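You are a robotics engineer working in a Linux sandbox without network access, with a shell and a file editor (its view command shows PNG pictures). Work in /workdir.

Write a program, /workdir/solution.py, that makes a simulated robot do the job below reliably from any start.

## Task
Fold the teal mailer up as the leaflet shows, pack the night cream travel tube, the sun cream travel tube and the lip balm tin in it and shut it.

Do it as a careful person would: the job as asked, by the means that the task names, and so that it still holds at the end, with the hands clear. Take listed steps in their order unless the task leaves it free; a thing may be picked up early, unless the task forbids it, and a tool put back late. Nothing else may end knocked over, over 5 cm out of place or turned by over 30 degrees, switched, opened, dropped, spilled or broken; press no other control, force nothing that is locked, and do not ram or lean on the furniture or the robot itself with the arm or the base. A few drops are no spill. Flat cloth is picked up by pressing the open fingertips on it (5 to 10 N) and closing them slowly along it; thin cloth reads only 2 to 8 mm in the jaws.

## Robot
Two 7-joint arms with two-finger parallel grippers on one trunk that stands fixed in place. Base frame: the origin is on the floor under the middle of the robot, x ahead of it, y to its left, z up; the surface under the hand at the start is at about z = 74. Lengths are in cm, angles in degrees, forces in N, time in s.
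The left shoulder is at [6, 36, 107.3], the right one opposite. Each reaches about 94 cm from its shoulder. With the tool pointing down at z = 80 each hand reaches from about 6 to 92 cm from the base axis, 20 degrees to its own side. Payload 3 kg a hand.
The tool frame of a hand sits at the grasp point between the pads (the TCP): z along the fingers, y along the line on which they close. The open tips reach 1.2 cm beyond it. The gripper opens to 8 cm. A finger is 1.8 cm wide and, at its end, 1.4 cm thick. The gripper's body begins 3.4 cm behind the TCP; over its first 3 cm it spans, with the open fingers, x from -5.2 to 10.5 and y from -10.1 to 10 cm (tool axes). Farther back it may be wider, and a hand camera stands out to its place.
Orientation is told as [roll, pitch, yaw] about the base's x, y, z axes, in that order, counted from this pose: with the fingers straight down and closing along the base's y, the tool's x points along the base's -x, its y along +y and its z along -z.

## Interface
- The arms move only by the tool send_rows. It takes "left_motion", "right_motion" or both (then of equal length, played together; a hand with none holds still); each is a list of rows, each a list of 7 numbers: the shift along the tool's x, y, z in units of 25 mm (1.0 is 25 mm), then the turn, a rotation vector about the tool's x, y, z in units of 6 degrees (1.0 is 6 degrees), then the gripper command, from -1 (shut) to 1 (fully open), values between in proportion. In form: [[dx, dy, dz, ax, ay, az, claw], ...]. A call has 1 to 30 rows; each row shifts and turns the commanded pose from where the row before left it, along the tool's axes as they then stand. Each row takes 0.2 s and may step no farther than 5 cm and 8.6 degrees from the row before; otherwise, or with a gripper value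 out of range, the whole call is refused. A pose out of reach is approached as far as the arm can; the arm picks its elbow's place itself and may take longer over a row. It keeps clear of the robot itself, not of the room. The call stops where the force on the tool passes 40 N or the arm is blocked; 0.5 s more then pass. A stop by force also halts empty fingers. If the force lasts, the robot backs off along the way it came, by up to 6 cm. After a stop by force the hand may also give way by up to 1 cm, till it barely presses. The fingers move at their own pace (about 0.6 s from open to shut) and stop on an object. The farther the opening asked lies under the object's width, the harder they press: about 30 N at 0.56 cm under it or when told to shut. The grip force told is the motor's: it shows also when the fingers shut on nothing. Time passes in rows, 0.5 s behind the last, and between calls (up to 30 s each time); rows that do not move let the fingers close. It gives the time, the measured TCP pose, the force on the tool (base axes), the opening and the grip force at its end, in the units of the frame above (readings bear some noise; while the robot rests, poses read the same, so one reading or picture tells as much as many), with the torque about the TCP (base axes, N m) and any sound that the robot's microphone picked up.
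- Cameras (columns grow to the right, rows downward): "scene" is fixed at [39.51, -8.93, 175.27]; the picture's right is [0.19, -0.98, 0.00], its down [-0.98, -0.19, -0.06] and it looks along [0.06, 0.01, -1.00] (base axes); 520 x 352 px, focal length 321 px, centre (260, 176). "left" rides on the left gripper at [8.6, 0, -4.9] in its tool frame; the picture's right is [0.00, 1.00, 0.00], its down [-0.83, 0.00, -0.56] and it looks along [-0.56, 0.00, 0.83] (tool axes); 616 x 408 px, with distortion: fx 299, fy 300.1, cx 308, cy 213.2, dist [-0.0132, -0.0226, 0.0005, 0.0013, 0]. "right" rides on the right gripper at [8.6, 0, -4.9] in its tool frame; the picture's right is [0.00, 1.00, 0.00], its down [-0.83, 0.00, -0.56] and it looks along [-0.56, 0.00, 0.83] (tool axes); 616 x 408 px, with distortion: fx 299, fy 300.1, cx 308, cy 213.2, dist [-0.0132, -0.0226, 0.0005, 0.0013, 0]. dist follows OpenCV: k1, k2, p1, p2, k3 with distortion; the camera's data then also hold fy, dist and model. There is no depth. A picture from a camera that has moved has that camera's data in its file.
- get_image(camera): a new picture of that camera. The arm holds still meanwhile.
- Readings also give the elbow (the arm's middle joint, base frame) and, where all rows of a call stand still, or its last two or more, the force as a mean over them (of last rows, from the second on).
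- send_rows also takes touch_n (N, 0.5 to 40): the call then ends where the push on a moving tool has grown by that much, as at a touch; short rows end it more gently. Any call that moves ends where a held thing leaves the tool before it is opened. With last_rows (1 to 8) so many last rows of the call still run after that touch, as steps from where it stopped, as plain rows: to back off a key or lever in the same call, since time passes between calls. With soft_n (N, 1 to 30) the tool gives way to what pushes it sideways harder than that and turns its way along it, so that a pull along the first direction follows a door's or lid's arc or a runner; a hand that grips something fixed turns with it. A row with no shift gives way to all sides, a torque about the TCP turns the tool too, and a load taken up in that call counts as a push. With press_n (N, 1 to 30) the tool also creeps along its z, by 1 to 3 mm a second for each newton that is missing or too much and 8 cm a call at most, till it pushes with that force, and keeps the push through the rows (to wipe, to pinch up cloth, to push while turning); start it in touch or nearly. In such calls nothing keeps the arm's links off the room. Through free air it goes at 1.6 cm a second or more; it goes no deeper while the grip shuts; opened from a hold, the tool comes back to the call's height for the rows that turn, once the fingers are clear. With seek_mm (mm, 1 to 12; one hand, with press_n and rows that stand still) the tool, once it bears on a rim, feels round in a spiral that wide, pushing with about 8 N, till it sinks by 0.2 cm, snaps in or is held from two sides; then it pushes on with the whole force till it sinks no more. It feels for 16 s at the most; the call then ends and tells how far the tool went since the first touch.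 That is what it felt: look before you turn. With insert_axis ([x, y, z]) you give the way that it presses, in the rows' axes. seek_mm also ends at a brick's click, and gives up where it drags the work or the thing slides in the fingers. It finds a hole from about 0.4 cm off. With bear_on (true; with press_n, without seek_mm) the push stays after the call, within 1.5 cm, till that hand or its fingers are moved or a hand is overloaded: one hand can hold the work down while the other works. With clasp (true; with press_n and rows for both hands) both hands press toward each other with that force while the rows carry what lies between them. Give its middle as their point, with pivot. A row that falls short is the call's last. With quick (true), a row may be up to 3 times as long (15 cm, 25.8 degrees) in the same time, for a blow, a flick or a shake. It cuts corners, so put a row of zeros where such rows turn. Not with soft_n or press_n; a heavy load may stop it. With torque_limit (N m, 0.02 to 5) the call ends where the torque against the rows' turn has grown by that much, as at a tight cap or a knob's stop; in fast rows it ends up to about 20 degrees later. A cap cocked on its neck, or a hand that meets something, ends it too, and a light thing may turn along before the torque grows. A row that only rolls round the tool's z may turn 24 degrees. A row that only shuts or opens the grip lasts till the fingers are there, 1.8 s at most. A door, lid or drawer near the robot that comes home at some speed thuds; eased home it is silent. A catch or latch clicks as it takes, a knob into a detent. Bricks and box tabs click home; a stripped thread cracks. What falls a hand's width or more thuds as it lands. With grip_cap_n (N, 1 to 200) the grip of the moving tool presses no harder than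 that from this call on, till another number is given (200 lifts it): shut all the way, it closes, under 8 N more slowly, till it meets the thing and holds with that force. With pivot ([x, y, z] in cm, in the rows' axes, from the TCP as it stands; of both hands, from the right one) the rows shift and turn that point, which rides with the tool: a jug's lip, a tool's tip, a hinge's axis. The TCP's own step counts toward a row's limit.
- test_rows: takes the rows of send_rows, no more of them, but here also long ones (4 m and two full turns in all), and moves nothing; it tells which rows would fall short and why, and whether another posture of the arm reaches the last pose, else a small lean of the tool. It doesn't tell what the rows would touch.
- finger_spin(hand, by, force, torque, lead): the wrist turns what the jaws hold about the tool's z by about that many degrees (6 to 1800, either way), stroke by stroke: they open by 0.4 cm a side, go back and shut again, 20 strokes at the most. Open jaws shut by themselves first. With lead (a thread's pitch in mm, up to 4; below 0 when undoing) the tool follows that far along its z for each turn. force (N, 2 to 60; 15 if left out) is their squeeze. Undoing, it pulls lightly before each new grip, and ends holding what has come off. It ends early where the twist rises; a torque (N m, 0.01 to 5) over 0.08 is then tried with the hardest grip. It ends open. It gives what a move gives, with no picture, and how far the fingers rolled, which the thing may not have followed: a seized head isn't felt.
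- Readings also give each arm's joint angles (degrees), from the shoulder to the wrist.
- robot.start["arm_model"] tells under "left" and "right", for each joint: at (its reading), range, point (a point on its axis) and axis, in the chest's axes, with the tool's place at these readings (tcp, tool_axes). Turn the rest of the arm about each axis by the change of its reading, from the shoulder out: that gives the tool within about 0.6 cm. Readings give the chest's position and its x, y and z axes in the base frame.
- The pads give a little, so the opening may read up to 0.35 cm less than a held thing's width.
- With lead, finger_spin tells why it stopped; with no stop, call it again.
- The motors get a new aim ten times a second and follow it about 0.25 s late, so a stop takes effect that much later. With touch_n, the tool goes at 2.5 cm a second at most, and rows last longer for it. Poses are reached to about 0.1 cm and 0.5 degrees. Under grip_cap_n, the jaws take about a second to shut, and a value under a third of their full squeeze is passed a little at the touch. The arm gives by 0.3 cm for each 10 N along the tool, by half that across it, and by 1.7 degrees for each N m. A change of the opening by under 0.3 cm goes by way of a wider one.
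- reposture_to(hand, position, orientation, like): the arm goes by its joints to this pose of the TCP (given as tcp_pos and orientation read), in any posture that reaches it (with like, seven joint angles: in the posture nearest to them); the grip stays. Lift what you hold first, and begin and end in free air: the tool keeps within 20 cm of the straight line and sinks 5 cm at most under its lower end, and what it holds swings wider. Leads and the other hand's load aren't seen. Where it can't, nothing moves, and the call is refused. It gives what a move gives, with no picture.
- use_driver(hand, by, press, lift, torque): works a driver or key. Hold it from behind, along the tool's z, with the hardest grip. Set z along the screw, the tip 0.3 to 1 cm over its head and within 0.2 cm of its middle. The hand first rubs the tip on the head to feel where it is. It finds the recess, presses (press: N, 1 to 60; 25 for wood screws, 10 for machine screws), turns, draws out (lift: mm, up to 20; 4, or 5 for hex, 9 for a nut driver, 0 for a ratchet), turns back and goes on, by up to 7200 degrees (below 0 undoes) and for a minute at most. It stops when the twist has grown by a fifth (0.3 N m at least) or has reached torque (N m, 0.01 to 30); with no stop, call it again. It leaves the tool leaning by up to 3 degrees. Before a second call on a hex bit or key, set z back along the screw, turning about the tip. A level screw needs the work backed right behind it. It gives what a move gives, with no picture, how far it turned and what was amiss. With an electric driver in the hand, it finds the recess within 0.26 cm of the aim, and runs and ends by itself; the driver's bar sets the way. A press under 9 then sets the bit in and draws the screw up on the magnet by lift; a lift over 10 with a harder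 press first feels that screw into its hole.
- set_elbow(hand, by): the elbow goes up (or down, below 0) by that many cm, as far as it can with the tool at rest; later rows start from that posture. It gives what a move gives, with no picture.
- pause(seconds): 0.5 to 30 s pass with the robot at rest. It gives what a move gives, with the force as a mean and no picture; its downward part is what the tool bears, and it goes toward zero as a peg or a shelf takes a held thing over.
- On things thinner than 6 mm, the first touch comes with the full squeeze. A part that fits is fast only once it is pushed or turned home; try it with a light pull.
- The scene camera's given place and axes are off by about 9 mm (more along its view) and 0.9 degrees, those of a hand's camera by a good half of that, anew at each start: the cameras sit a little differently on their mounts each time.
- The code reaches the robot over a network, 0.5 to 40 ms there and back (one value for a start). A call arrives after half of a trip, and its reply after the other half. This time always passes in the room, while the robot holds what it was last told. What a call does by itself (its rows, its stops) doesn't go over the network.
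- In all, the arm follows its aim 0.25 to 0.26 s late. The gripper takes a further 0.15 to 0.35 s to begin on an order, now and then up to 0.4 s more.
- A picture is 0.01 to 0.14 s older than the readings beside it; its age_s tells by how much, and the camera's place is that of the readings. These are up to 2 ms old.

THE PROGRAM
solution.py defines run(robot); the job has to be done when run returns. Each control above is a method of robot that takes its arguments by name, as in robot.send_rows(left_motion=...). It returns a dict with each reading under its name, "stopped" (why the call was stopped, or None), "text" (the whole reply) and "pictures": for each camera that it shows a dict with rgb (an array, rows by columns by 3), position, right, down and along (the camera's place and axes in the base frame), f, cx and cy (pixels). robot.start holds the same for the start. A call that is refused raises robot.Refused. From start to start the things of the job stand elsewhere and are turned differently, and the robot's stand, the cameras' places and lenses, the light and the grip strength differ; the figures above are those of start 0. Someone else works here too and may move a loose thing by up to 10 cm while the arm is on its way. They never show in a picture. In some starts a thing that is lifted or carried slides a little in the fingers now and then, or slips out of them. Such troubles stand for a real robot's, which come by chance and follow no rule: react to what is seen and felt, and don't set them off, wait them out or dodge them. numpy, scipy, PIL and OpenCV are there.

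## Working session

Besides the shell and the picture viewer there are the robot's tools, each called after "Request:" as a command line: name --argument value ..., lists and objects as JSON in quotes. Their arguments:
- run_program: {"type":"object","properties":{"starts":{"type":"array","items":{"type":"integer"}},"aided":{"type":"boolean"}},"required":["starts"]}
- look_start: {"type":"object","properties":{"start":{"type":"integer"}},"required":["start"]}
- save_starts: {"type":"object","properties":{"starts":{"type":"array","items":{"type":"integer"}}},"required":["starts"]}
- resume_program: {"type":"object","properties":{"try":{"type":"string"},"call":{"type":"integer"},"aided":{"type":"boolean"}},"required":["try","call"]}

Start 0 reads:
time_s: 0.0
left_tcp_pos: [61.37, 13.48, 107.05]
left_orientation: [0.0, 0.0, 0.0]
left_ft_force: [0.0, -0.5, 0.0]
left_ft_torque: [-0.01, 0.02, -0.01]
left_gripper_width: 8.0
left_gripper_force: 0.1
left_joint angles: [17.8, 8.6, 4.5, 107.7, -0.8, 63.8, 22.6]
left_elbow: [17.81, 31.45, 137.45]
right_tcp_pos: [61.4, -32.65, 97.61]
right_orientation: [0.0, 0.0, 0.0]
right_ft_force: [0.0, -0.1, -0.4]
right_ft_torque: [-0.01, -0.03, -0.02]
right_gripper_width: 8.01
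right_gripper_force: 0.1
right_joint angles: [5.1, 7.7, -1.7, 123.6, 0.3, 48.6, 3.3]
right_elbow: [18.41, -35.34, 137.53]
chest position: [0.01, -0.01, 107.31]
chest axes: [[1.0, 0.0, 0.0], [0.0, 1.0, 0.0], [0.0, 0.0, 1.0]]
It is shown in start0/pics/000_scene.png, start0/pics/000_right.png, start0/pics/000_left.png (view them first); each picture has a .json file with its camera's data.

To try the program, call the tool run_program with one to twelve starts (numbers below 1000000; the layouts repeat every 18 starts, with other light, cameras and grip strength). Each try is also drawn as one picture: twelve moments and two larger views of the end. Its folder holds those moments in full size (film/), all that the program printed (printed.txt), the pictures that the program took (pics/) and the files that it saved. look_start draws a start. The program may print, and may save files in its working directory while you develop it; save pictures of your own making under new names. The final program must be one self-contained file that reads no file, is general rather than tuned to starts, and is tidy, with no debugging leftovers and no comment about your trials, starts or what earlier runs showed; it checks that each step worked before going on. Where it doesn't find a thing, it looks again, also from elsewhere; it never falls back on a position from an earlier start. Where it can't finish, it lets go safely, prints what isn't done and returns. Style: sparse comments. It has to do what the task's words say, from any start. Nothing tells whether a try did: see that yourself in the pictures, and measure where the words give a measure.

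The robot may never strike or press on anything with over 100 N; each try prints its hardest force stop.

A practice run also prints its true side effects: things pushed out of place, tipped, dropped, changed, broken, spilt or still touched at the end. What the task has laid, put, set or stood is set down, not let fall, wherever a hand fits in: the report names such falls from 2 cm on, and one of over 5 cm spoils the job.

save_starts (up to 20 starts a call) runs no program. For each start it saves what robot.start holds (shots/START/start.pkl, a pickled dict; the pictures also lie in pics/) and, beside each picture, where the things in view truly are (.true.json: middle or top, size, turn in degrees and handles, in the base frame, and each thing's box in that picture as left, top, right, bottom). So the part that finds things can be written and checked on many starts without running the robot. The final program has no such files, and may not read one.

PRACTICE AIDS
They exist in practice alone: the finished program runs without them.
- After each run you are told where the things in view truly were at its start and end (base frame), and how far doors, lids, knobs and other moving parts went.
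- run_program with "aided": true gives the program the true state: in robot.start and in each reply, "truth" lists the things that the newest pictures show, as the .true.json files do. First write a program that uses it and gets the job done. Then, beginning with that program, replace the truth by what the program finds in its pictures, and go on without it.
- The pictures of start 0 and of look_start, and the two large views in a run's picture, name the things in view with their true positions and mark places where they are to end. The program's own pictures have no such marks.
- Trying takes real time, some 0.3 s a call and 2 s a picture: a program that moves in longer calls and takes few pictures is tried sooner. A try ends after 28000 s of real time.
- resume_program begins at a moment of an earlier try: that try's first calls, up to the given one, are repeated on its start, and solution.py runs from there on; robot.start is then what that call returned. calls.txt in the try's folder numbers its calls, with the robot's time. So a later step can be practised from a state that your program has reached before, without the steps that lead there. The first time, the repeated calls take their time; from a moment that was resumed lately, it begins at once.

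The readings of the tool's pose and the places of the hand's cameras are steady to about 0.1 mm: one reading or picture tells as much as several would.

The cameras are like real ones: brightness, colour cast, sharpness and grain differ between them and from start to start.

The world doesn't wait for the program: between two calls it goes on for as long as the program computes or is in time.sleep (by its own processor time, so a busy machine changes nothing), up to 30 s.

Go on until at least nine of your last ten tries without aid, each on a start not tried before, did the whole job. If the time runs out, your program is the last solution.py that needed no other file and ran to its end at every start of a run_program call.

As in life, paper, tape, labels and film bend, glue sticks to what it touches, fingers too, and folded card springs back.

```bash
cd /workdir; ls -laR . | head -50; nproc; free -g; python3 -V; cat start0/pics/*.json
```

```text
.:
total 16
drwxr-xr-x  4 agent agent 4096 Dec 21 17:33 .
drwxr-xr-x 22 root  root  4096 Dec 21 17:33 ..
drwxr-xr-x  2 agent agent 4096 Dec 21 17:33 pics
drwxr-xr-x  3 agent agent 4096 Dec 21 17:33 start0

./pics:
total 8
drwxr-xr-x 2 agent agent 4096 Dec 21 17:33 .
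drwxr-xr-x 4 agent agent 4096 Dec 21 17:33 ..

./start0:
total 12
drwxr-xr-x 3 agent agent 4096 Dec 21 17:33 .
drwxr-xr-x 4 agent agent 4096 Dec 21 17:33 ..
drwxr-xr-x 2 agent agent 4096 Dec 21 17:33 pics

./start0/pics:
total 876
drwxr-xr-x 2 agent agent   4096 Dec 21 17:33 .
drwxr-xr-x 3 agent agent   4096 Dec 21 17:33 ..
-rw-r--r-- 1 agent agent    270 Jan  1  1970 000_left.json
-rw-r--r-- 1 agent agent 321008 Jan  1  1970 000_left.png
-rw-r--r-- 1 agent agent    273 Jan  1  1970 000_right.json
-rw-r--r-- 1 agent agent 275413 Jan  1  1970 000_right.png
-rw-r--r-- 1 agent agent    195 Jan  1  1970 000_scene.json
-rw-r--r-- 1 agent agent 270839 Jan  1  1970 000_scene.png
2
               total        used        free      shared  buff/cache   available
Mem:               3           0           3           0           0           3
Swap:              0           0           0
Python 3.13.15
{"position": [52.72, 13.57, 111.98], "right": [-0.0005, 1.0, -0.0], "down": [0.8266, 0.0005, 0.5627], "along": [0.5627, 0.0002, -0.8266], "f": 299.0, "cx": 308.0, "cy": 213.2, "fy": 300.1, "dist": [-0.0132, -0.0226, 0.0005, 0.0013, 0], "model": "radial", "age_s": 0.031}{"position": [52.78, -32.54, 102.39], "right": [-0.0006, 1.0, -0.0001], "down": [0.8265, 0.0006, 0.5629], "along": [0.5629, 0.0003, -0.8265], "f": 299.0, "cx": 308.0, "cy": 213.2, "fy": 300.1, "dist": [-0.0132, -0.0226, 0.0005, 0.0013, 0], "model": "radial", "age_s": 0.02}{"position": [39.51, -8.93, 175.27], "right": [0.1888, -0.982, 0.0], "down": [-0.9802, -0.1885, -0.0609], "along": [0.0598, 0.0115, -0.9981], "f": 320.7, "cx": 260.0, "cy": 176.0, "age_s": 0.022}
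```

View /workdir/start0/pics/000_scene.png

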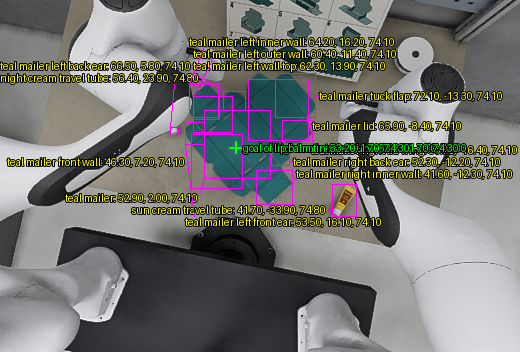

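View /workdir/start0/pics/000_right.png

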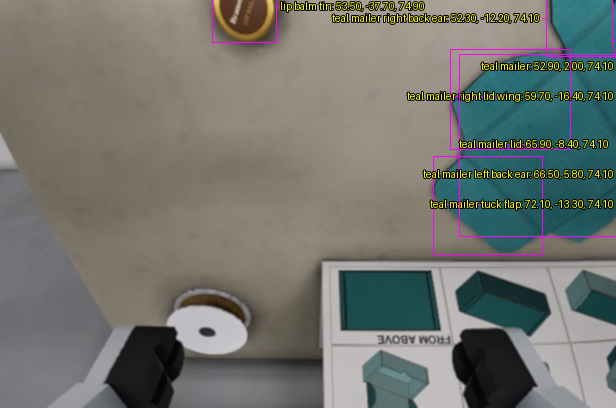

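View /workdir/start0/pics/000_left.png

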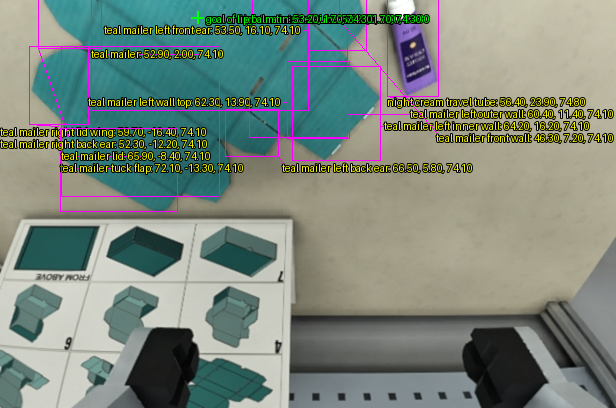

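Request:
save_starts --starts '[0,1,2,3,4,5,6,7,8,9,10,11,12,13,14,15,16,17]'

```text
shots/0: start.pkl, pics/000_scene.true.json, pics/000_right.true.json, pics/000_left.true.json
shots/1: start.pkl, pics/000_scene.true.json, pics/000_right.true.json, pics/000_left.true.json
shots/2: start.pkl, pics/000_scene.true.json, pics/000_right.true.json, pics/000_left.true.json
shots/3: start.pkl, pics/000_scene.true.json, pics/000_right.true.json, pics/000_left.true.json
shots/4: start.pkl, pics/000_scene.true.json, pics/000_right.true.json, pics/000_left.true.json
shots/5: start.pkl, pics/000_scene.true.json, pics/000_right.true.json, pics/000_left.true.json
shots/6: start.pkl, pics/000_scene.true.json, pics/000_right.true.json, pics/000_left.true.json
shots/7: start.pkl, pics/000_scene.true.json, pics/000_right.true.json, pics/000_left.true.json
shots/8: start.pkl, pics/000_scene.true.json, pics/000_right.true.json, pics/000_left.true.json
shots/9: start.pkl, pics/000_scene.true.json, pics/000_right.true.json, pics/000_left.true.json
shots/10: start.pkl, pics/000_scene.true.json, pics/000_right.true.json, pics/000_left.true.json
shots/11: start.pkl, pics/000_scene.true.json, pics/000_right.true.json, pics/000_left.true.json
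shots/12: start.pkl, pics/000_scene.true.json, pics/000_right.true.json, pics/000_left.true.json
shots/13: start.pkl, pics/000_scene.true.json, pics/000_right.true.json, pics/000_left.true.json
shots/14: start.pkl, pics/000_scene.true.json, pics/000_right.true.json, pics/000_left.true.json
shots/15: start.pkl, pics/000_scene.true.json, pics/000_right.true.json, pics/000_left.true.json
shots/16: start.pkl, pics/000_scene.true.json, pics/000_right.true.json, pics/000_left.true.json
shots/17: start.pkl, pics/000_scene.true.json, pics/000_right.true.json, pics/000_left.true.json
```

```bash
cd /workdir; ls shots/0 shots/0/pics; python3 -c "
import json,pickle
d=json.load(open('shots/0/pics/000_scene.true.json'))
print(type(d))
for x in (d if isinstance(d,list) else d.items()): print(x)
s=pickle.load(open('shots/0/start.pkl','rb'))
for k,v in s.items():
    if k!='pictures': print(k,v)
"; pip list 2>/dev/null
```

```text
shots/0:
pics
start.pkl

shots/0/pics:
000_left.json
000_left.png
000_left.true.json
000_right.json
000_right.png
000_right.true.json
000_scene.json
000_scene.png
000_scene.true.json
<class 'dict'>
('time_s', 0.0)
('things', [{'name': 'teal mailer', 'centre': [52.9, 2.0, 74.1], 'size': [18.6, 11.3, 0.3], 'yaw': -128.0, 'tilt': 0, 'foot_top_z': [74.0, 74.3], 'box': [204, 110, 270, 178]}, {'name': 'night cream travel tube', 'centre': [56.4, 23.9, 74.8], 'size': [3.8, 2.5, 10.0], 'yaw': -63.0, 'tilt': 98, 'foot_top_z': [72.9, 76.7], 'box': [170, 127, 178, 135]}, {'name': 'teal mailer inside', 'top': [53.2, 1.7, 74.3], 'size': [14.2, 8.6], 'yaw': -128.0}, {'name': 'sun cream travel tube', 'centre': [41.7, -33.9, 74.8], 'size': [3.8, 2.5, 10.0], 'yaw': -112.0, 'tilt': 98, 'foot_top_z': [72.9, 76.7], 'box': [332, 184, 356, 216]}, {'name': 'lip balm tin', 'centre':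 [53.5, -37.7, 74.9], 'size': [4.4, 4.4, 1.8], 'yaw': 155.0, 'tilt': 0, 'foot_top_z': [74.0, 75.8]}, {'name': 'teal mailer right lid wing', 'centre': [59.7, -16.4, 74.1], 'handles': [[59.5, -18.6, 74.1]], 'moves': 'turns', 'axis': [-0.78, 0.62, 0.0], 'pivot': [60.7, -14.7, 74.1], 'now': 0.0, 'shut_open': [90.0, 0.0], 'box': [282, 120, 312, 143]}, {'name': 'teal mailer tuck flap', 'centre': [72.1, -13.3, 74.1], 'handles': [[73.4, -14.3, 74.1]], 'moves': 'turns', 'axis': [-0.62, -0.78, 0.0], 'pivot': [70.2, -11.8, 74.1], 'now': -0.0, 'shut_open': [90.0, 0.0], 'box': [275, 73, 315, 117]}, {'name': 'teal mailer right back ear', 'centre': [52.3, -12.2, 74.1], 'handles': [[50.7, -13.5, 74.1]], 'moves': 'turns', 'axis': [-0.78, 0.62, 0.0], 'pivot': [54.0, -10.3, 74.1], 'now': 0.0, 'shut_open': [90.0, 0.0], 'box': [271, 143, 289, 165]}, {'name': 'teal mailer left wall top', 'centre': [62.3, 13.9, 74.1], 'moves': 'turns', 'axis': [0.78, -0.62, 0.0], 'pivot': [62.1, 13.6, 74.1], 'now': 0.0, 'shut_open': [90.0, 0.0], 'box': [193, 96, 219, 119]}, {'name': 'teal mailer left outer wall', 'centre': [60.4, 11.4, 74.1], 'moves': 'turns', 'axis': [0.78, -0.62, 0.0], 'pivot': [58.7, 9.3, 74.1], 'now': -0.0, 'shut_open': [90.0, 0.0], 'box': [193, 96, 232, 132]}, {'name': 'teal mailer left inner wall', 'centre': [64.2, 16.2, 74.1], 'handles': [[65.4, 17.8, 74.1]], 'moves': 'turns', 'axis': [0.78, -0.62, 0.0], 'pivot': [62.5, 14.1, 74.1], 'now': 0.0, 'shut_open': [90.0, 0.0], 'box': [189, 84, 218, 117]}, {'name': 'teal mailer left front ear', 'centre': [53.5, 16.1, 74.1], 'handles': [[55.1, 17.4, 74.1]], 'moves': 'turns', 'axis': [0.78, -0.62, 0.0], 'pivot': [51.8, 14.3, 74.1], 'now': -0.0, 'shut_open': [90.0, 0.0], 'box': [185, 122, 204, 144]}, {'name': 'teal mailer lid', 'centre': [65.9, -8.4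, 74.1], 'moves': 'turns', 'axis': [-0.62, -0.78, 0.0], 'pivot': [61.6, -5.0, 74.1], 'now': -0.0, 'shut_open': [90.0, 0.0], 'box': [248, 79, 308, 140]}, {'name': 'teal mailer left back ear', 'centre': [66.5, 5.8, 74.1], 'handles': [[67.4, 7.6, 74.1]], 'moves': 'turns', 'axis': [0.78, -0.62, 0.0], 'pivot': [65.1, 3.7, 74.1], 'now': 0.0, 'shut_open': [90.0, 0.0], 'box': [223, 91, 245, 110]}, {'name': 'teal mailer front wall', 'centre': [46.3, 7.2, 74.1], 'moves': 'turns', 'axis': [0.62, 0.78, 0.0], 'pivot': [48.5, 5.5, 74.1], 'now': 0.0, 'shut_open': [90.0, 0.0], 'box': [191, 134, 242, 188]}, {'name': 'teal mailer right inner wall', 'centre': [41.6, -12.3, 74.1], 'handles': [[40.4, -13.8, 74.1]], 'moves': 'turns', 'axis': [-0.78, 0.62, 0.0], 'pivot': [43.3, -10.2, 74.1], 'now': 0.0, 'shut_open': [90.0, 0.0], 'box': [256, 170, 292, 204]}])
stopped None
text time_s: 0.0
left_tcp_pos: [61.37, 13.48, 107.05]
left_orientation: [0.0, 0.0, 0.0]
left_ft_force: [0.0, -0.5, 0.0]
left_ft_torque: [-0.01, 0.02, -0.01]
left_gripper_width: 8.0
left_gripper_force: 0.1
left_joint angles: [17.8, 8.6, 4.5, 107.7, -0.8, 63.8, 22.6]
left_elbow: [17.81, 31.45, 137.45]
right_tcp_pos: [61.4, -32.65, 97.61]
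right_orientation: [0.0, 0.0, 0.0]
right_ft_force: [0.0, -0.1, -0.4]
right_ft_torque: [-0.01, -0.03, -0.02]
right_gripper_width: 8.01
right_gripper_force: 0.1
right_joint angles: [5.1, 7.7, -1.7, 123.6, 0.3, 48.6, 3.3]
right_elbow: [18.41, -35.34, 137.53]
chest position: [0.01, -0.01, 107.31]
chest axes: [[1.0, 0.0, 0.0], [0.0, 1.0, 0.0], [0.0, 0.0, 1.0]]
time_s 0.0
left_tcp_pos [61.37, 13.48, 107.05]
left_orientation [0.0, 0.0, 0.0]
left_ft_force [0.0, -0.5, 0.0]
left_ft_torque [-0.01, 0.02, -0.01]
left_gripper_width 8.0
left_gripper_force 0.1
left_joint angles [17.8, 8.6, 4.5, 107.7, -0.8, 63.8, 22.6]
left_elbow [17.81, 31.45, 137.45]
right_tcp_pos [61.4, -32.65, 97.61]
right_orientation [0.0, 0.0, 0.0]
right_ft_force [0.0, -0.1, -0.4]
right_ft_torque [-0.01, -0.03, -0.02]
right_gripper_width 8.01
right_gripper_force 0.1
right_joint angles [5.1, 7.7, -1.7, 123.6, 0.3, 48.6, 3.3]
right_elbow [18.41, -35.34, 137.53]
chest position [0.01, -0.01, 107.31]
chest axes [[1.0, 0.0, 0.0], [0.0, 1.0, 0.0], [0.0, 0.0, 1.0]]
arm_model {'left': {'at': [17.8, 8.59, 4.55, 107.67, -0.75, 63.77, 22.63], 'range': [[-164.0, 164.0], [-99.0, 99.0], [-164.0, 164.0], [6.0, 174.0], [-164.0, 164.0], [-33.0, 179.0], [-209.0, 119.0]], 'point': [[6.0, 36.0, 0.0], [6.0, 36.0, 0.0], [10.49, 34.56, 31.25], [18.04, 31.45, 30.02], [53.24, 16.89, 20.44], [53.24, 16.89, 20.44], [61.36, 13.51, 9.74]], 'axis': [[0.0, 0.0, -1.0], [0.3056, 0.9522, 0.0], [-0.1422, 0.0456, -0.9888], [0.3793, 0.9252, -0.0118], [-0.828, 0.3451, 0.442], [0.3847, 0.923, 0.0], [0.0, 0.0, 1.0]], 'slides': [False, False, False, False, False, False, False], 'tcp': [61.36, 13.51, -0.26], 'tool_axes': [[-1.0, -0.0001, 0.0], [-0.0001, 1.0, 0.0], [0.0, 0.0, -1.0]]}, 'right': {'at': [5.15, 7.74, -1.7, 123.64, 0.3, 48.62, 3.26], 'range': [[-164.0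, 164.0], [-99.0, 99.0], [-164.0, 164.0], [6.0, 174.0], [-164.0, 164.0], [-33.0, 179.0], [-209.0, 119.0]], 'point': [[6.0, -36.0, 0.0], [6.0, -36.0, 0.0], [10.24, -35.62, 31.31], [18.4, -35.13, 30.2], [52.61, -33.14, 11.01], [52.61, -33.14, 11.01], [61.4, -32.64, 0.31]], 'axis': [[0.0, 0.0, 1.0], [-0.0897, 0.996, 0.0], [0.1342, 0.0121, 0.9909], [-0.0603, 0.9982, -0.004], [0.7492, 0.0426, -0.661], [-0.0568, 0.9984, 0.0], [0.0, 0.0, -1.0]], 'slides': [False, False, False, False, False, False, False], 'tcp': [61.4, -32.64, -9.69], 'tool_axes': [[-1.0, 0.0, 0.0], [0.0, 1.0, 0.0], [0.0, 0.0, -1.0]]}}
```

```bash
cd /workdir; python3 -c "
import cv2,numpy as np,pickle
ims=[]
for i in range(18):
    s=pickle.load(open(f'shots/{i}/start.pkl','rb'))
    im=s['pictures']['scene']['rgb'][:,:,::-1].copy()
    cv2.putText(im,str(i),(5,345),0,1,(0,0,255),2)
    ims.append(im)
for k in range(2):
    cv2.imwrite(f'pics/all{k}.png',np.vstack([np.hstack(ims[k*9+r*3:k*9+r*3+3]) for r in range(3)]))
import json
for i in range(18):
    d={}
    for c in ['scene','left','right']:
        for t in json.load(open(f'shots/{i}/pics/000_{c}.true.json'))['things']: d[t['name']]=t
    print(i)
    for n,t in d.items():
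        if 'moves' not in t: print('   ',n,t.get('centre',t.get('top')),t['size'],t.get('yaw'),t.get('tilt'))
"
```

```text
0
    teal mailer [52.9, 2.0, 74.1] [18.6, 11.3, 0.3] -128.0 0
    night cream travel tube [56.4, 23.9, 74.8] [3.8, 2.5, 10.0] -63.0 98
    teal mailer inside [53.2, 1.7, 74.3] [14.2, 8.6] -128.0 None
    sun cream travel tube [41.7, -33.9, 74.8] [3.8, 2.5, 10.0] -112.0 98
    lip balm tin [53.5, -37.7, 74.9] [4.4, 4.4, 1.8] 155.0 0
1
    teal mailer [56.3, -0.6, 74.1] [18.6, 11.3, 0.3] -65.0 0
    night cream travel tube [54.1, 43.3, 74.8] [3.8, 2.5, 10.0] -71.0 98
    teal mailer inside [56.7, -0.5, 74.3] [14.2, 8.6] -65.0 None
    sun cream travel tube [52.2, -22.8, 74.8] [3.8, 2.5, 10.0] -128.0 98
    lip balm tin [74.7, -15.5, 74.9] [4.4, 4.4, 1.8] -20.0 0
2
    teal mailer [56.7, -0.3, 74.1] [18.6, 11.3, 0.3] -131.0 0
    night cream travel tube [56.6, 28.2, 74.8] [3.8, 2.5, 10.0] -70.0 98
    teal mailer inside [57.0, -0.6, 74.3] [14.2, 8.6] -131.0 None
    sun cream travel tube [51.0, -27.1, 74.8] [3.8, 2.5, 10.0] -108.0 98
    lip balm tin [76.7, -36.7, 74.9] [4.4, 4.4, 1.8] 120.0 0
3
    teal mailer [56.0, -6.2, 74.1] [18.6, 11.3, 0.3] -8.0 0
    night cream travel tube [53.3, 35.4, 74.8] [3.8, 2.5, 10.0] -70.0 98
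    teal mailer inside [56.0, -5.8, 74.3] [14.2, 8.6] -8.0 None
    sun cream travel tube [50.7, -24.9, 74.8] [3.8, 2.5, 10.0] -126.0 98
    lip balm tin [45.1, -36.6, 74.9] [4.4, 4.4, 1.8] 125.0 0
4
    teal mailer [62.6, 11.5, 74.1] [18.6, 11.3, 0.3] -155.0 0
    night cream travel tube [62.4, 37.7, 74.8] [3.8, 2.5, 10.0] -51.0 98
    teal mailer inside [62.8, 11.1, 74.3] [14.2, 8.6] -155.0 None
    sun cream travel tube [48.6, -18.4, 74.8] [3.8, 2.5, 10.0] -77.0 98
    lip balm tin [60.3, -28.6, 74.9] [4.4, 4.4, 1.8] -171.0 0
5
    teal mailer [70.4, 3.2, 74.1] [18.6, 11.3, 0.3] 89.0 0
    night cream travel tube [55.3, 28.0, 74.8] [3.8, 2.5, 10.0] -99.0 98
    teal mailer inside [70.0, 3.2, 74.3] [14.2, 8.6] 89.0 None
    sun cream travel tube [64.5, -24.9, 74.8] [3.8, 2.5, 10.0] -94.0 98
    lip balm tin [58.6, -17.8, 74.9] [4.4, 4.4, 1.8] 167.0 0
6
    teal mailer [52.6, 17.1, 74.1] [18.6, 11.3, 0.3] 157.0 0
    night cream travel tube [47.0, 39.4, 74.8] [3.8, 2.5, 10.0] -109.0 98
    teal mailer inside [52.4, 16.7, 74.3] [14.2, 8.6] 157.0 None
    sun cream travel tube [51.7, -14.6, 74.8] [3.8, 2.5, 10.0] -123.0 98
    lip balm tin [40.2, -14.0, 74.9] [4.4, 4.4, 1.8] -132.0 0
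7
    teal mailer [57.3, 7.3, 74.1] [18.6, 11.3, 0.3] 102.0 0
    night cream travel tube [56.6, 35.1, 74.8] [3.8, 2.5, 10.0] -114.0 98
    teal mailer inside [56.9, 7.2, 74.3] [14.2, 8.6] 102.0 None
    sun cream travel tube [56.6, -19.4, 74.8] [3.8, 2.5, 10.0] -101.0 98
    lip balm tin [44.3, -14.9, 74.9] [4.4, 4.4, 1.8] 7.0 0
8
    teal mailer [62.6, 17.6, 74.1] [18.6, 11.3, 0.3] 166.0 0
    night cream travel tube [54.5, 35.0, 74.8] [3.8, 2.5, 10.0] -84.0 98
    teal mailer inside [62.5, 17.2, 74.3] [14.2, 8.6] 166.0 None
    sun cream travel tube [53.5, -25.0, 74.8] [3.8, 2.5, 10.0] -98.0 98
    lip balm tin [71.3, -32.4, 74.9] [4.4, 4.4, 1.8] -177.0 0
9
    teal mailer [53.3, 2.2, 74.1] [18.6, 11.3, 0.3] -68.0 0
    night cream travel tube [66.6, 26.1, 74.8] [3.8, 2.5, 10.0] -108.0 98
    teal mailer inside [53.6, 2.4, 74.3] [14.2, 8.6] -68.0 None
    sun cream travel tube [61.2, -31.1, 74.8] [3.8, 2.5, 10.0] -68.0 98
    lip balm tin [64.9, -21.7, 74.9] [4.4, 4.4, 1.8] -180.0 0
10
    teal mailer [52.9, -13.6, 74.1] [18.6, 11.3, 0.3] -13.0 0
    night cream travel tube [59.5, 15.6, 74.8] [3.8, 2.5, 10.0] -112.0 98
    teal mailer inside [53.0, -13.2, 74.3] [14.2, 8.6] -13.0 None
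    sun cream travel tube [48.1, -29.6, 74.8] [3.8, 2.5, 10.0] -81.0 98
    lip balm tin [63.2, -42.8, 74.9] [4.4, 4.4, 1.8] 177.0 0
11
    teal mailer [59.4, -3.1, 74.1] [18.6, 11.3, 0.3] 35.0 0
    night cream travel tube [66.4, 30.7, 74.8] [3.8, 2.5, 10.0] -110.0 98
    teal mailer inside [59.2, -2.8, 74.3] [14.2, 8.6] 35.0 None
    sun cream travel tube [52.1, -34.6, 74.8] [3.8, 2.5, 10.0] -108.0 98
    lip balm tin [76.5, -19.4, 74.9] [4.4, 4.4, 1.8] -125.0 0
12
    teal mailer [55.5, -6.1, 74.1] [18.6, 11.3, 0.3] -40.0 0
    night cream travel tube [56.7, 30.5, 74.8] [3.8, 2.5, 10.0] -50.0 98
    teal mailer inside [55.8, -5.8, 74.3] [14.2, 8.6] -40.0 None
    sun cream travel tube [59.4, -28.4, 74.8] [3.8, 2.5, 10.0] -99.0 98
    lip balm tin [58.0, -37.9, 74.9] [4.4, 4.4, 1.8] -2.0 0
13
    teal mailer [62.6, 5.1, 74.1] [18.6, 11.3, 0.3] -13.0 0
    night cream travel tube [51.4, 37.2, 74.8] [3.8, 2.5, 10.0] -84.0 98
    teal mailer inside [62.6, 5.5, 74.3] [14.2, 8.6] -13.0 None
    sun cream travel tube [50.7, -17.5, 74.8] [3.8, 2.5, 10.0] -82.0 98
    lip balm tin [67.4, -21.0, 74.9] [4.4, 4.4, 1.8] -5.0 0
14
    teal mailer [61.5, -6.7, 74.1] [18.6, 11.3, 0.3] 47.0 0
    night cream travel tube [70.6, 33.6, 74.8] [3.8, 2.5, 10.0] -106.0 98
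    teal mailer inside [61.2, -6.4, 74.3] [14.2, 8.6] 47.0 None
    sun cream travel tube [70.1, -22.7, 74.8] [3.8, 2.5, 10.0] -88.0 98
    lip balm tin [62.2, -37.3, 74.9] [4.4, 4.4, 1.8] -138.0 0
15
    teal mailer [57.1, -15.5, 74.1] [18.6, 11.3, 0.3] 0.0 0
    night cream travel tube [54.8, 29.0, 74.8] [3.8, 2.5, 10.0] -119.0 98
    teal mailer inside [57.0, -15.1, 74.3] [14.2, 8.6] 0.0 None
    sun cream travel tube [58.4, -36.7, 74.8] [3.8, 2.5, 10.0] -87.0 98
    lip balm tin [77.8, -37.0, 74.9] [4.4, 4.4, 1.8] -126.0 0
16
    teal mailer [55.7, 9.1, 74.1] [18.6, 11.3, 0.3] 140.0 0
    night cream travel tube [52.9, 38.4, 74.8] [3.8, 2.5, 10.0] -88.0 98
    teal mailer inside [55.4, 8.8, 74.3] [14.2, 8.6] 140.0 None
    sun cream travel tube [45.4, -22.9, 74.8] [3.8, 2.5, 10.0] -73.0 98
    lip balm tin [48.3, -36.2, 74.9] [4.4, 4.4, 1.8] 135.0 0
17
    teal mailer [67.4, 6.3, 74.1] [18.6, 11.3, 0.3] 70.0 0
    night cream travel tube [52.3, 33.8, 74.8] [3.8, 2.5, 10.0] -76.0 98
    teal mailer inside [67.0, 6.4, 74.3] [14.2, 8.6] 70.0 None
    sun cream travel tube [48.8, -27.1, 74.8] [3.8, 2.5, 10.0] -89.0 98
    lip balm tin [60.2, -28.1, 74.9] [4.4, 4.4, 1.8] -25.0 0
```

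View /workdir/pics/all0.png

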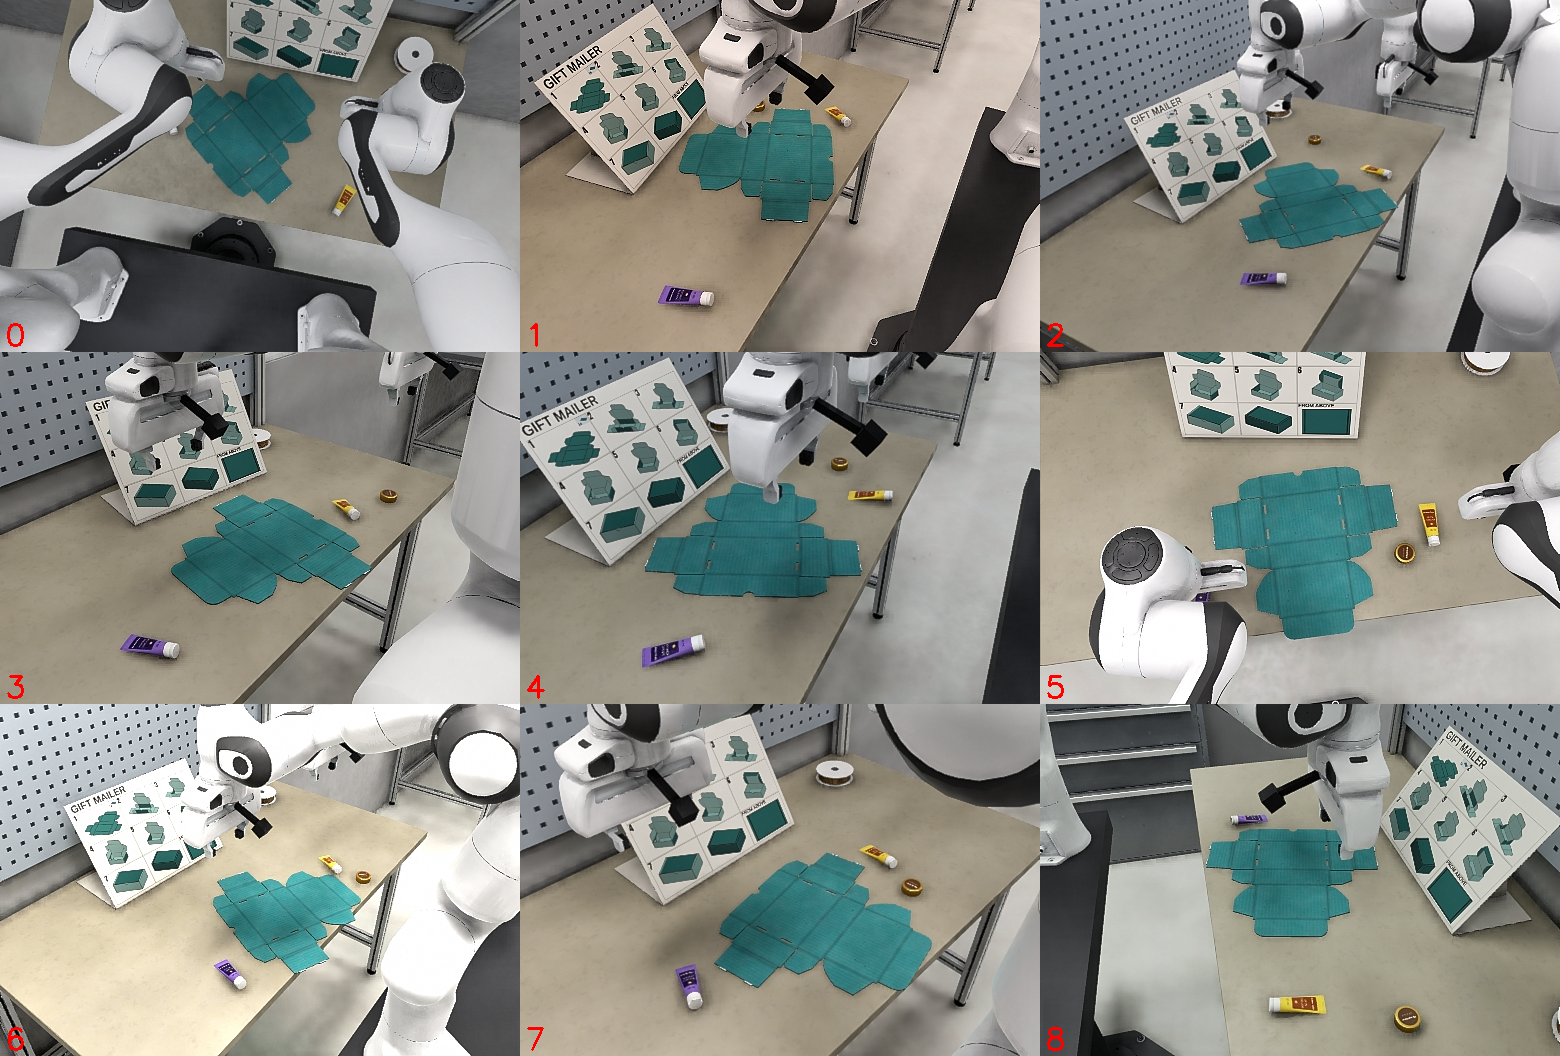

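View /workdir/pics/all1.png

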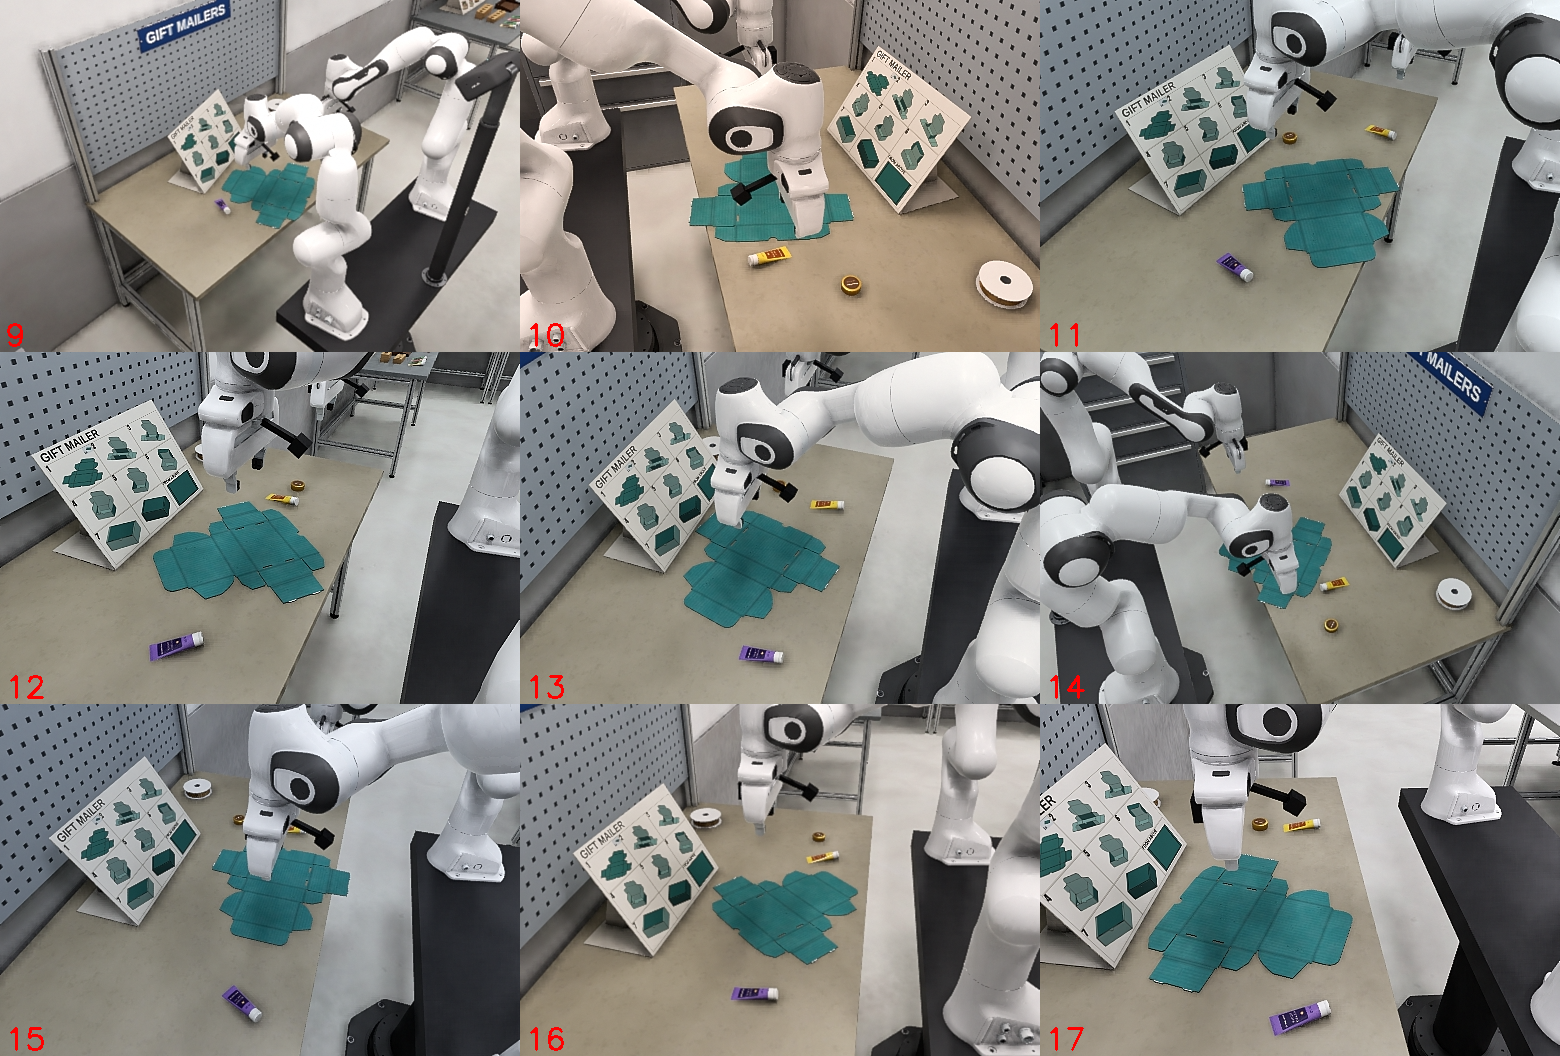

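```bash
mkdir -p /workdir/dev; cd /workdir; cat > dev/base.py <<'EOF'
import numpy as np, cv2
from scipy.spatial.transform import Rotation as Rot, Slerp

R0 = np.diag([-1.0, 1.0, -1.0])
def rot(axis, deg):
    a = np.asarray(axis, float); return Rot.from_rotvec(a/np.linalg.norm(a)*np.radians(deg)).as_matrix()
def rpy2R(o): return Rot.from_euler('xyz', o, degrees=True).as_matrix() @ R0
def R2rpy(R): return Rot.from_matrix(R @ R0.T).as_euler('xyz', degrees=True)

class Bot:
    def __init__(s, robot):
        s.r = robot; s.last = robot.start; s.cmd = {}; s.grip = {}
        for h in ('left', 'right'):
            s.cmd[h] = s.pose(h); s.grip[h] = s.last[h+'_gripper_width']
    def pose(s, h): return np.array(s.last[h+'_tcp_pos'], float), rpy2R(s.last[h+'_orientation'])
    def rows(s, h, p, R, w, n=None, v=3.0, a=7.0):
        p0, Ra = s.pose(h)
        ang = np.degrees(Rot.from_matrix(Ra.T@R).magnitude())
        n = n or int(max(1, np.ceil(np.linalg.norm(p-p0)/v), np.ceil(ang/a)))
        rv = Rot.from_matrix(Ra.T@R).as_rotvec(); out = []; pp, Rp = p0, Ra
        for i in range(1, n+1):
            pi = p0+(p-p0)*i/n; Ri = Ra@Rot.from_rotvec(rv*i/n).as_matrix()
            out.append([*(Rp.T@(pi-pp)/2.5), *(np.degrees(Rot.from_matrix(Rp.T@Ri).as_rotvec())/6), float(np.clip(w/4-1,-1,1))])
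            pp, Rp = pi, Ri
        return [[float(x) for x in r] for r in out]
    def go(s, h, p, R, w=None, **k):
        if w is not None: s.grip[h] = w
        rows = s.rows(h, np.array(p, float), R, s.grip[h])
        for i in range(0, len(rows), 30):
            s.last = s.r.send_rows(**{h+'_motion': rows[i:i+30]}, **k)
        return s.last
EOF
cat > dev/t1.py <<'EOF'
def run(robot):
    b = Bot(robot)
    print(list(robot.start.keys()))
    def shot(h,name):
        r = robot.get_image(camera=h)
        cv2.imwrite(name+'.png', r['pictures'][h]['rgb'][:,:,::-1])
        return r
    r=b.go('left',[45,45,110],R0); print(r['text']); print(r['pictures'].keys())
    for i,(p,pitch) in enumerate([([72,-8,100],-15),([76,-16,97],-15),([76,0,97],-15),([80,-16,105],-15),([80,-6,105],-15),([80,2,105],-15)]):
        r=b.go('right',p,rot([0,1,0],pitch)@R0); print(r['text']); print(r['stopped'])
        r=shot('right','leaf%d'%i)
    print(r['text'])
    for i,(p,pitch) in enumerate([([62,-2,112],34),([60,2,95],34),([70,-10,95],34)]):
        r=b.go('right',p,rot([0,1,0],pitch)@R0); print(r['text']); print(r['stopped'])
        r=shot('right','blank%d'%i)
EOF
cat dev/base.py dev/t1.py > solution.py
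python3 -c "
import json
d={}
for c in ['scene','left','right']:
    for t in json.load(open(f'shots/5/pics/000_{c}.true.json'))['things']: d[t['name']]=t
for t in d.values(): print({k:v for k,v in t.items() if k!='box'})
"
```

```text
{'name': 'teal mailer', 'centre': [70.4, 3.2, 74.1], 'size': [18.6, 11.3, 0.3], 'yaw': 89.0, 'tilt': 0, 'foot_top_z': [74.0, 74.3]}
{'name': 'night cream travel tube', 'centre': [55.3, 28.0, 74.8], 'size': [3.8, 2.5, 10.0], 'yaw': -99.0, 'tilt': 98, 'foot_top_z': [72.9, 76.7]}
{'name': 'teal mailer inside', 'top': [70.0, 3.2, 74.3], 'size': [14.2, 8.6], 'yaw': 89.0}
{'name': 'sun cream travel tube', 'centre': [64.5, -24.9, 74.8], 'size': [3.8, 2.5, 10.0], 'yaw': -94.0, 'tilt': 98, 'foot_top_z': [72.9, 76.7]}
{'name': 'lip balm tin', 'centre': [58.6, -17.8, 74.9], 'size': [4.4, 4.4, 1.8], 'yaw': 167.0, 'tilt': 0, 'foot_top_z': [74.0, 75.8]}
{'name': 'teal mailer right lid wing', 'centre': [53.8, 13.6, 74.1], 'handles': [[52.6, 15.4, 74.1]], 'moves': 'turns', 'axis': [1.0, -0.01, 0.0], 'pivot': [54.0, 11.6, 74.1], 'now': 0.0, 'shut_open': [90.0, 0.0]}
{'name': 'teal mailer right back ear', 'centre': [62.3, 14.8, 74.1], 'handles': [[62.7, 16.7, 74.1]], 'moves': 'turns', 'axis': [1.0, -0.01, 0.0], 'pivot': [62.0, 12.3, 74.1], 'now': 0.0, 'shut_open': [90.0, 0.0]}
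{'name': 'teal mailer right inner wall', 'centre': [70.6, 21.4, 74.1], 'handles': [[70.6, 23.4, 74.1]], 'moves': 'turns', 'axis': [1.0, -0.01, 0.0], 'pivot': [70.6, 18.7, 74.1], 'now': 0.0, 'shut_open': [90.0, 0.0]}
{'name': 'teal mailer right wall top', 'centre': [70.6, 18.4, 74.1], 'moves': 'turns', 'axis': [1.0, -0.01, 0.0], 'pivot': [70.6, 18.0, 74.1], 'now': 0.0, 'shut_open': [90.0, 0.0]}
{'name': 'teal mailer right outer wall', 'centre': [70.5, 15.3, 74.1], 'moves': 'turns', 'axis': [1.0, -0.01, 0.0], 'pivot': [70.5, 12.5, 74.1], 'now': -0.0, 'shut_open': [90.0, 0.0]}
{'name': 'teal mailer left inner wall', 'centre': [70.2, -15.0, 74.1], 'handles': [[70.2, -16.9, 74.1]], 'moves': 'turns', 'axis': [-1.0, 0.01, 0.0], 'pivot': [70.3, -12.3, 74.1], 'now': 0.0, 'shut_open': [90.0, 0.0]}
{'name': 'teal mailer lid', 'centre': [53.8, 3.4, 74.1], 'moves': 'turns', 'axis': [0.01, 1.0, 0.0], 'pivot': [59.3, 3.3, 74.1], 'now': -0.0, 'shut_open': [90.0, 0.0]}
{'name': 'teal mailer left wall top', 'centre': [70.3, -12.0, 74.1], 'moves': 'turns', 'axis': [-1.0, 0.01, 0.0], 'pivot': [70.3, -11.6, 74.1], 'now': 0.0, 'shut_open': [90.0, 0.0]}
{'name': 'teal mailer tuck flap', 'centre': [45.9, 3.5, 74.1], 'handles': [[44.3, 3.5, 74.1]], 'moves': 'turns', 'axis': [0.01, 1.0, 0.0], 'pivot': [48.3, 3.4, 74.1], 'now': -0.0, 'shut_open': [90.0, 0.0]}
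{'name': 'teal mailer back wall', 'centre': [62.0, 3.3, 74.1], 'moves': 'turns', 'axis': [0.01, 1.0, 0.0], 'pivot': [64.8, 3.3, 74.1], 'now': -0.0, 'shut_open': [90.0, 0.0]}
{'name': 'teal mailer left back ear', 'centre': [62.0, -8.2, 74.1], 'handles': [[62.4, -10.1, 74.1]], 'moves': 'turns', 'axis': [-1.0, 0.01, 0.0], 'pivot': [61.9, -5.7, 74.1], 'now': 0.0, 'shut_open': [90.0, 0.0]}
```

Request:
run_program --starts '[0]' --aided true

```text
start 0: the program ran to its end; ended at 18 s after 19 calls; force stops 0; side effects: none; picture: runs/002_start0/film.png
truly, at the start (base frame, cm): teal mailer middle [52.9, 2.0, 74.1], turned -128.0 degrees; night cream travel tube middle [56.4, 23.9, 74.8], turned -63.0 degrees; teal mailer inside top [53.2, 1.7, 74.3], turned -128.0 degrees; sun cream travel tube middle [41.7, -33.9, 74.8], turned -112.0 degrees; lip balm tin middle [53.5, -37.7, 74.9], turned 155.0 degrees; teal mailer right lid wing middle [59.7, -16.4, 74.1], turned to 0.0 degrees (shut 90.0, open 0.0); teal mailer tuck flap middle [72.1, -13.3, 74.1], turned to -0.0 degrees (shut 90.0, open 0.0); teal mailer right back ear middle [52.3, -12.2, 74.1], turned to 0.0 degrees (shut 90.0, open 0.0); teal mailer left wall top middle [62.3, 13.9, 74.1], turned to 0.0 degrees (shut 90.0, open 0.0); teal mailer left outer wall middle [60.4, 11.4, 74.1], turned to -0.0 degrees (shut 90.0, open 0.0); teal mailer left inner wall middle [64.2, 16.2, 74.1], turned to 0.0 degrees (shut 90.0, open 0.0); teal mailer left front ear middle [53.5, 16.1, 74.1], turned to -0.0 degrees (shut 90.0, open 0.0); teal mailer lid middle [65.9, -8.4, 74.1], turned to -0.0 degrees (shut 90.0, open 0.0); teal mailer left back ear middle [66.5, 5.8, 74.1], turned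 to 0.0 degrees (shut 90.0, open 0.0); teal mailer front wall middle [46.3, 7.2, 74.1], turned to 0.0 degrees (shut 90.0, open 0.0); teal mailer right inner wall middle [41.6, -12.3, 74.1], turned to 0.0 degrees (shut 90.0, open 0.0)
truly, at the end (base frame, cm): teal mailer middle [52.9, 2.0, 74.1], turned -128.0 degrees; night cream travel tube middle [56.4, 23.9, 74.8], turned -63.0 degrees; teal mailer inside top [53.2, 1.7, 74.3], turned -128.0 degrees; sun cream travel tube middle [41.7, -33.9, 74.8], turned -112.0 degrees; lip balm tin middle [53.5, -37.7, 74.9], turned 155.0 degrees; teal mailer lid middle [65.9, -8.4, 74.1], turned to -0.0 degrees (shut 90.0, open 0.0); teal mailer tuck flap middle [72.1, -13.3, 74.1], turned to -0.0 degrees (shut 90.0, open 0.0); teal mailer left lid wing middle [72.4, -0.4, 74.1], turned to 0.0 degrees (shut 90.0, open 0.0); teal mailer back wall middle [59.5, -3.3, 74.1], turned to -0.0 degrees (shut 90.0, open 0.0); mailer leaflet middle [88.8, -10.3, 87.3], turned -90.0 degrees; teal mailer right lid wing middle [59.7, -16.4, 74.1], turned to 0.0 degrees (shut 90.0, open 0.0); teal mailer left back ear middle [66.5, 5.8, 74.1], turned to 0.0 degrees (shut 90.0, open 0.0); teal mailer right back ear middle [52.3, -12.2, 74.1], turned to 0.0 degrees (shut 90.0, open 0.0); teal mailer left outer wall middle [60.4, 11.4, 74.1], turned to -0.0 degrees (shut 90.0, open 0.0); teal mailer left wall top middle [62.3, 13.9, 74.1], turned to 0.0 degrees (shut 90.0, open 0.0); teal mailer right outer wall middle [45.4, -7.5, 74.1], turned to -0.0 degrees (shut 90.0, open 0.0)
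truly, parts that move: teal mailer right lid wing turns from 90 (shut) to 0 (open) degrees: 0 at the start, 0 to 0 on the way, 0 at the end; teal mailer tuck flap turns from 90 (shut) to 0 (open) degrees: -0 at the start, -0 to -0 on the way, -0 at the end; teal mailer right back ear turns from 90 (shut) to 0 (open) degrees: 0 at the start, 0 to 0 on the way, 0 at the end; teal mailer left wall top turns from 90 (shut) to 0 (open) degrees: 0 at the start, 0 to 0 on the way, 0 at the end; teal mailer left outer wall turns from 90 (shut) to 0 (open) degrees: -0 at the start, -0 to -0 on the way, -0 at the end; teal mailer left inner wall turns from 90 (shut) to 0 (open) degrees: 0 at the start, 0 to 0 on the way, 0 at the end; teal mailer left front ear turns from 90 (shut) to 0 (open) degrees: -0 at the start, -0 to -0 on the way, -0 at the end; teal mailer lid turns from 90 (shut) to 0 (open) degrees: -0 at the start, -0 to -0 on the way, -0 at the end
: [0.0, 0.0, 0.0]
left_ft_force: [0.1, 0.7, -0.8]
left_ft_torque: [0.02, -0.03, 0.0]
left_gripper_width: 8.0
left_gripper_force: 0.1
left_joint angles: [1.5, -28.2, -13.1, 141.7, -6.7, 66.1, -7.3]
left_elbow: [-1.65, 38.09, 138.86]
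right_tcp_pos: [71.96, 0.2, 107.96]
right_orientation: [0.1, 6.3, 0.0]
right_ft_force: [-0.1, 0.6, 0.0]
right_ft_torque: [-0.01, -0.01, 0.03]
right_gripper_width: 8.01
right_gripper_force: 0.1
right_joint angles: [26.1, 57.3, 5.9, 27.3, -1.9, 101.0, 29.3]
right_elbow: [33.99, -21.51, 117.33]
right hand out of reach, approached as far as the arm can: row 4 (row 4: the arm is stretched; short by 1.1 cm and 3.0 degrees)
right joints allow a turn about the tool's z of: [90.0, -240.0]
chest position: [0.0, -0.01, 107.31]
chest axes: [[1.0, 0.0, 0.0001], [0.0, 1.0, 0.0], [-0.0001, 0.0, 1.0]]
None
time_s: 16.1
left_tcp_pos: [44.91, 45.04, 110.14]
left_orientation: [0.0, 0.0, 0.0]
left_ft_force: [0.1, 0.8, 0.4]
left_ft_torque: [0.02, 0.03, 0.0]
left_gripper_width: 8.0
left_gripper_force: 0.0
left_joint angles: [1.5, -28.2, -13.1, 141.7, -6.7, 66.0, -7.3]
left_elbow: [-1.65, 38.09, 138.86]
right_tcp_pos: [59.9, 1.96, 95.04]
right_orientation: [-0.3, 34.0, 0.0]
right_ft_force: [-0.7, 0.0, -0.5]
right_ft_torque: [-0.02, 0.03, 0.04]
right_gripper_width: 8.01
right_gripper_force: 0.1
right_joint angles: [23.1, 49.1, 11.3, 61.6, 8.9, 99.0, 31.8]
right_elbow: [32.23, -22.88, 121.62]
right joints allow a turn about the tool's z of: [90.0, -260.0]
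chest position: [0.01, -0.01, 107.31]
chest axes: [[1.0, 0.0, 0.0], [0.0, 1.0, 0.0], [0.0, 0.0, 1.0]]
None
time_s: 17.7
left_tcp_pos: [44.92, 45.04, 110.13]
left_orientation: [0.0, 0.0, 0.0]
left_ft_force: [0.1, 0.3, -0.3]
left_ft_torque: [-0.03, 0.04, 0.01]
left_gripper_width: 8.0
left_gripper_force: 0.0
left_joint angles: [1.5, -28.2, -13.1, 141.7, -6.7, 66.0, -7.3]
left_elbow: [-1.65, 38.09, 138.86]
right_tcp_pos: [67.95, -7.63, 94.96]
right_orientation: [-0.1, 33.8, 0.1]
right_ft_force: [-0.7, 1.2, 0.7]
right_ft_torque: [-0.05, 0.03, 0.0]
right_gripper_width: 8.01
right_gripper_force: 0.1
right_joint angles: [17.9, 65.8, 8.6, 31.0, 5.4, 114.8, 24.3]
right_elbow: [36.3, -24.91, 112.75]
right hand out of reach, approached as far as the arm can: row 5 (row 5: the arm is stretched; short by 0.6 cm and 0.0 degrees)
right joints allow a turn about the tool's z of: [90.0, -240.0]
chest position: [0.02, -0.0, 107.31]
chest axes: [[1.0, -0.0001, -0.0001], [0.0001, 1.0, -0.0001], [0.0001, 0.0001, 1.0]]
None
```

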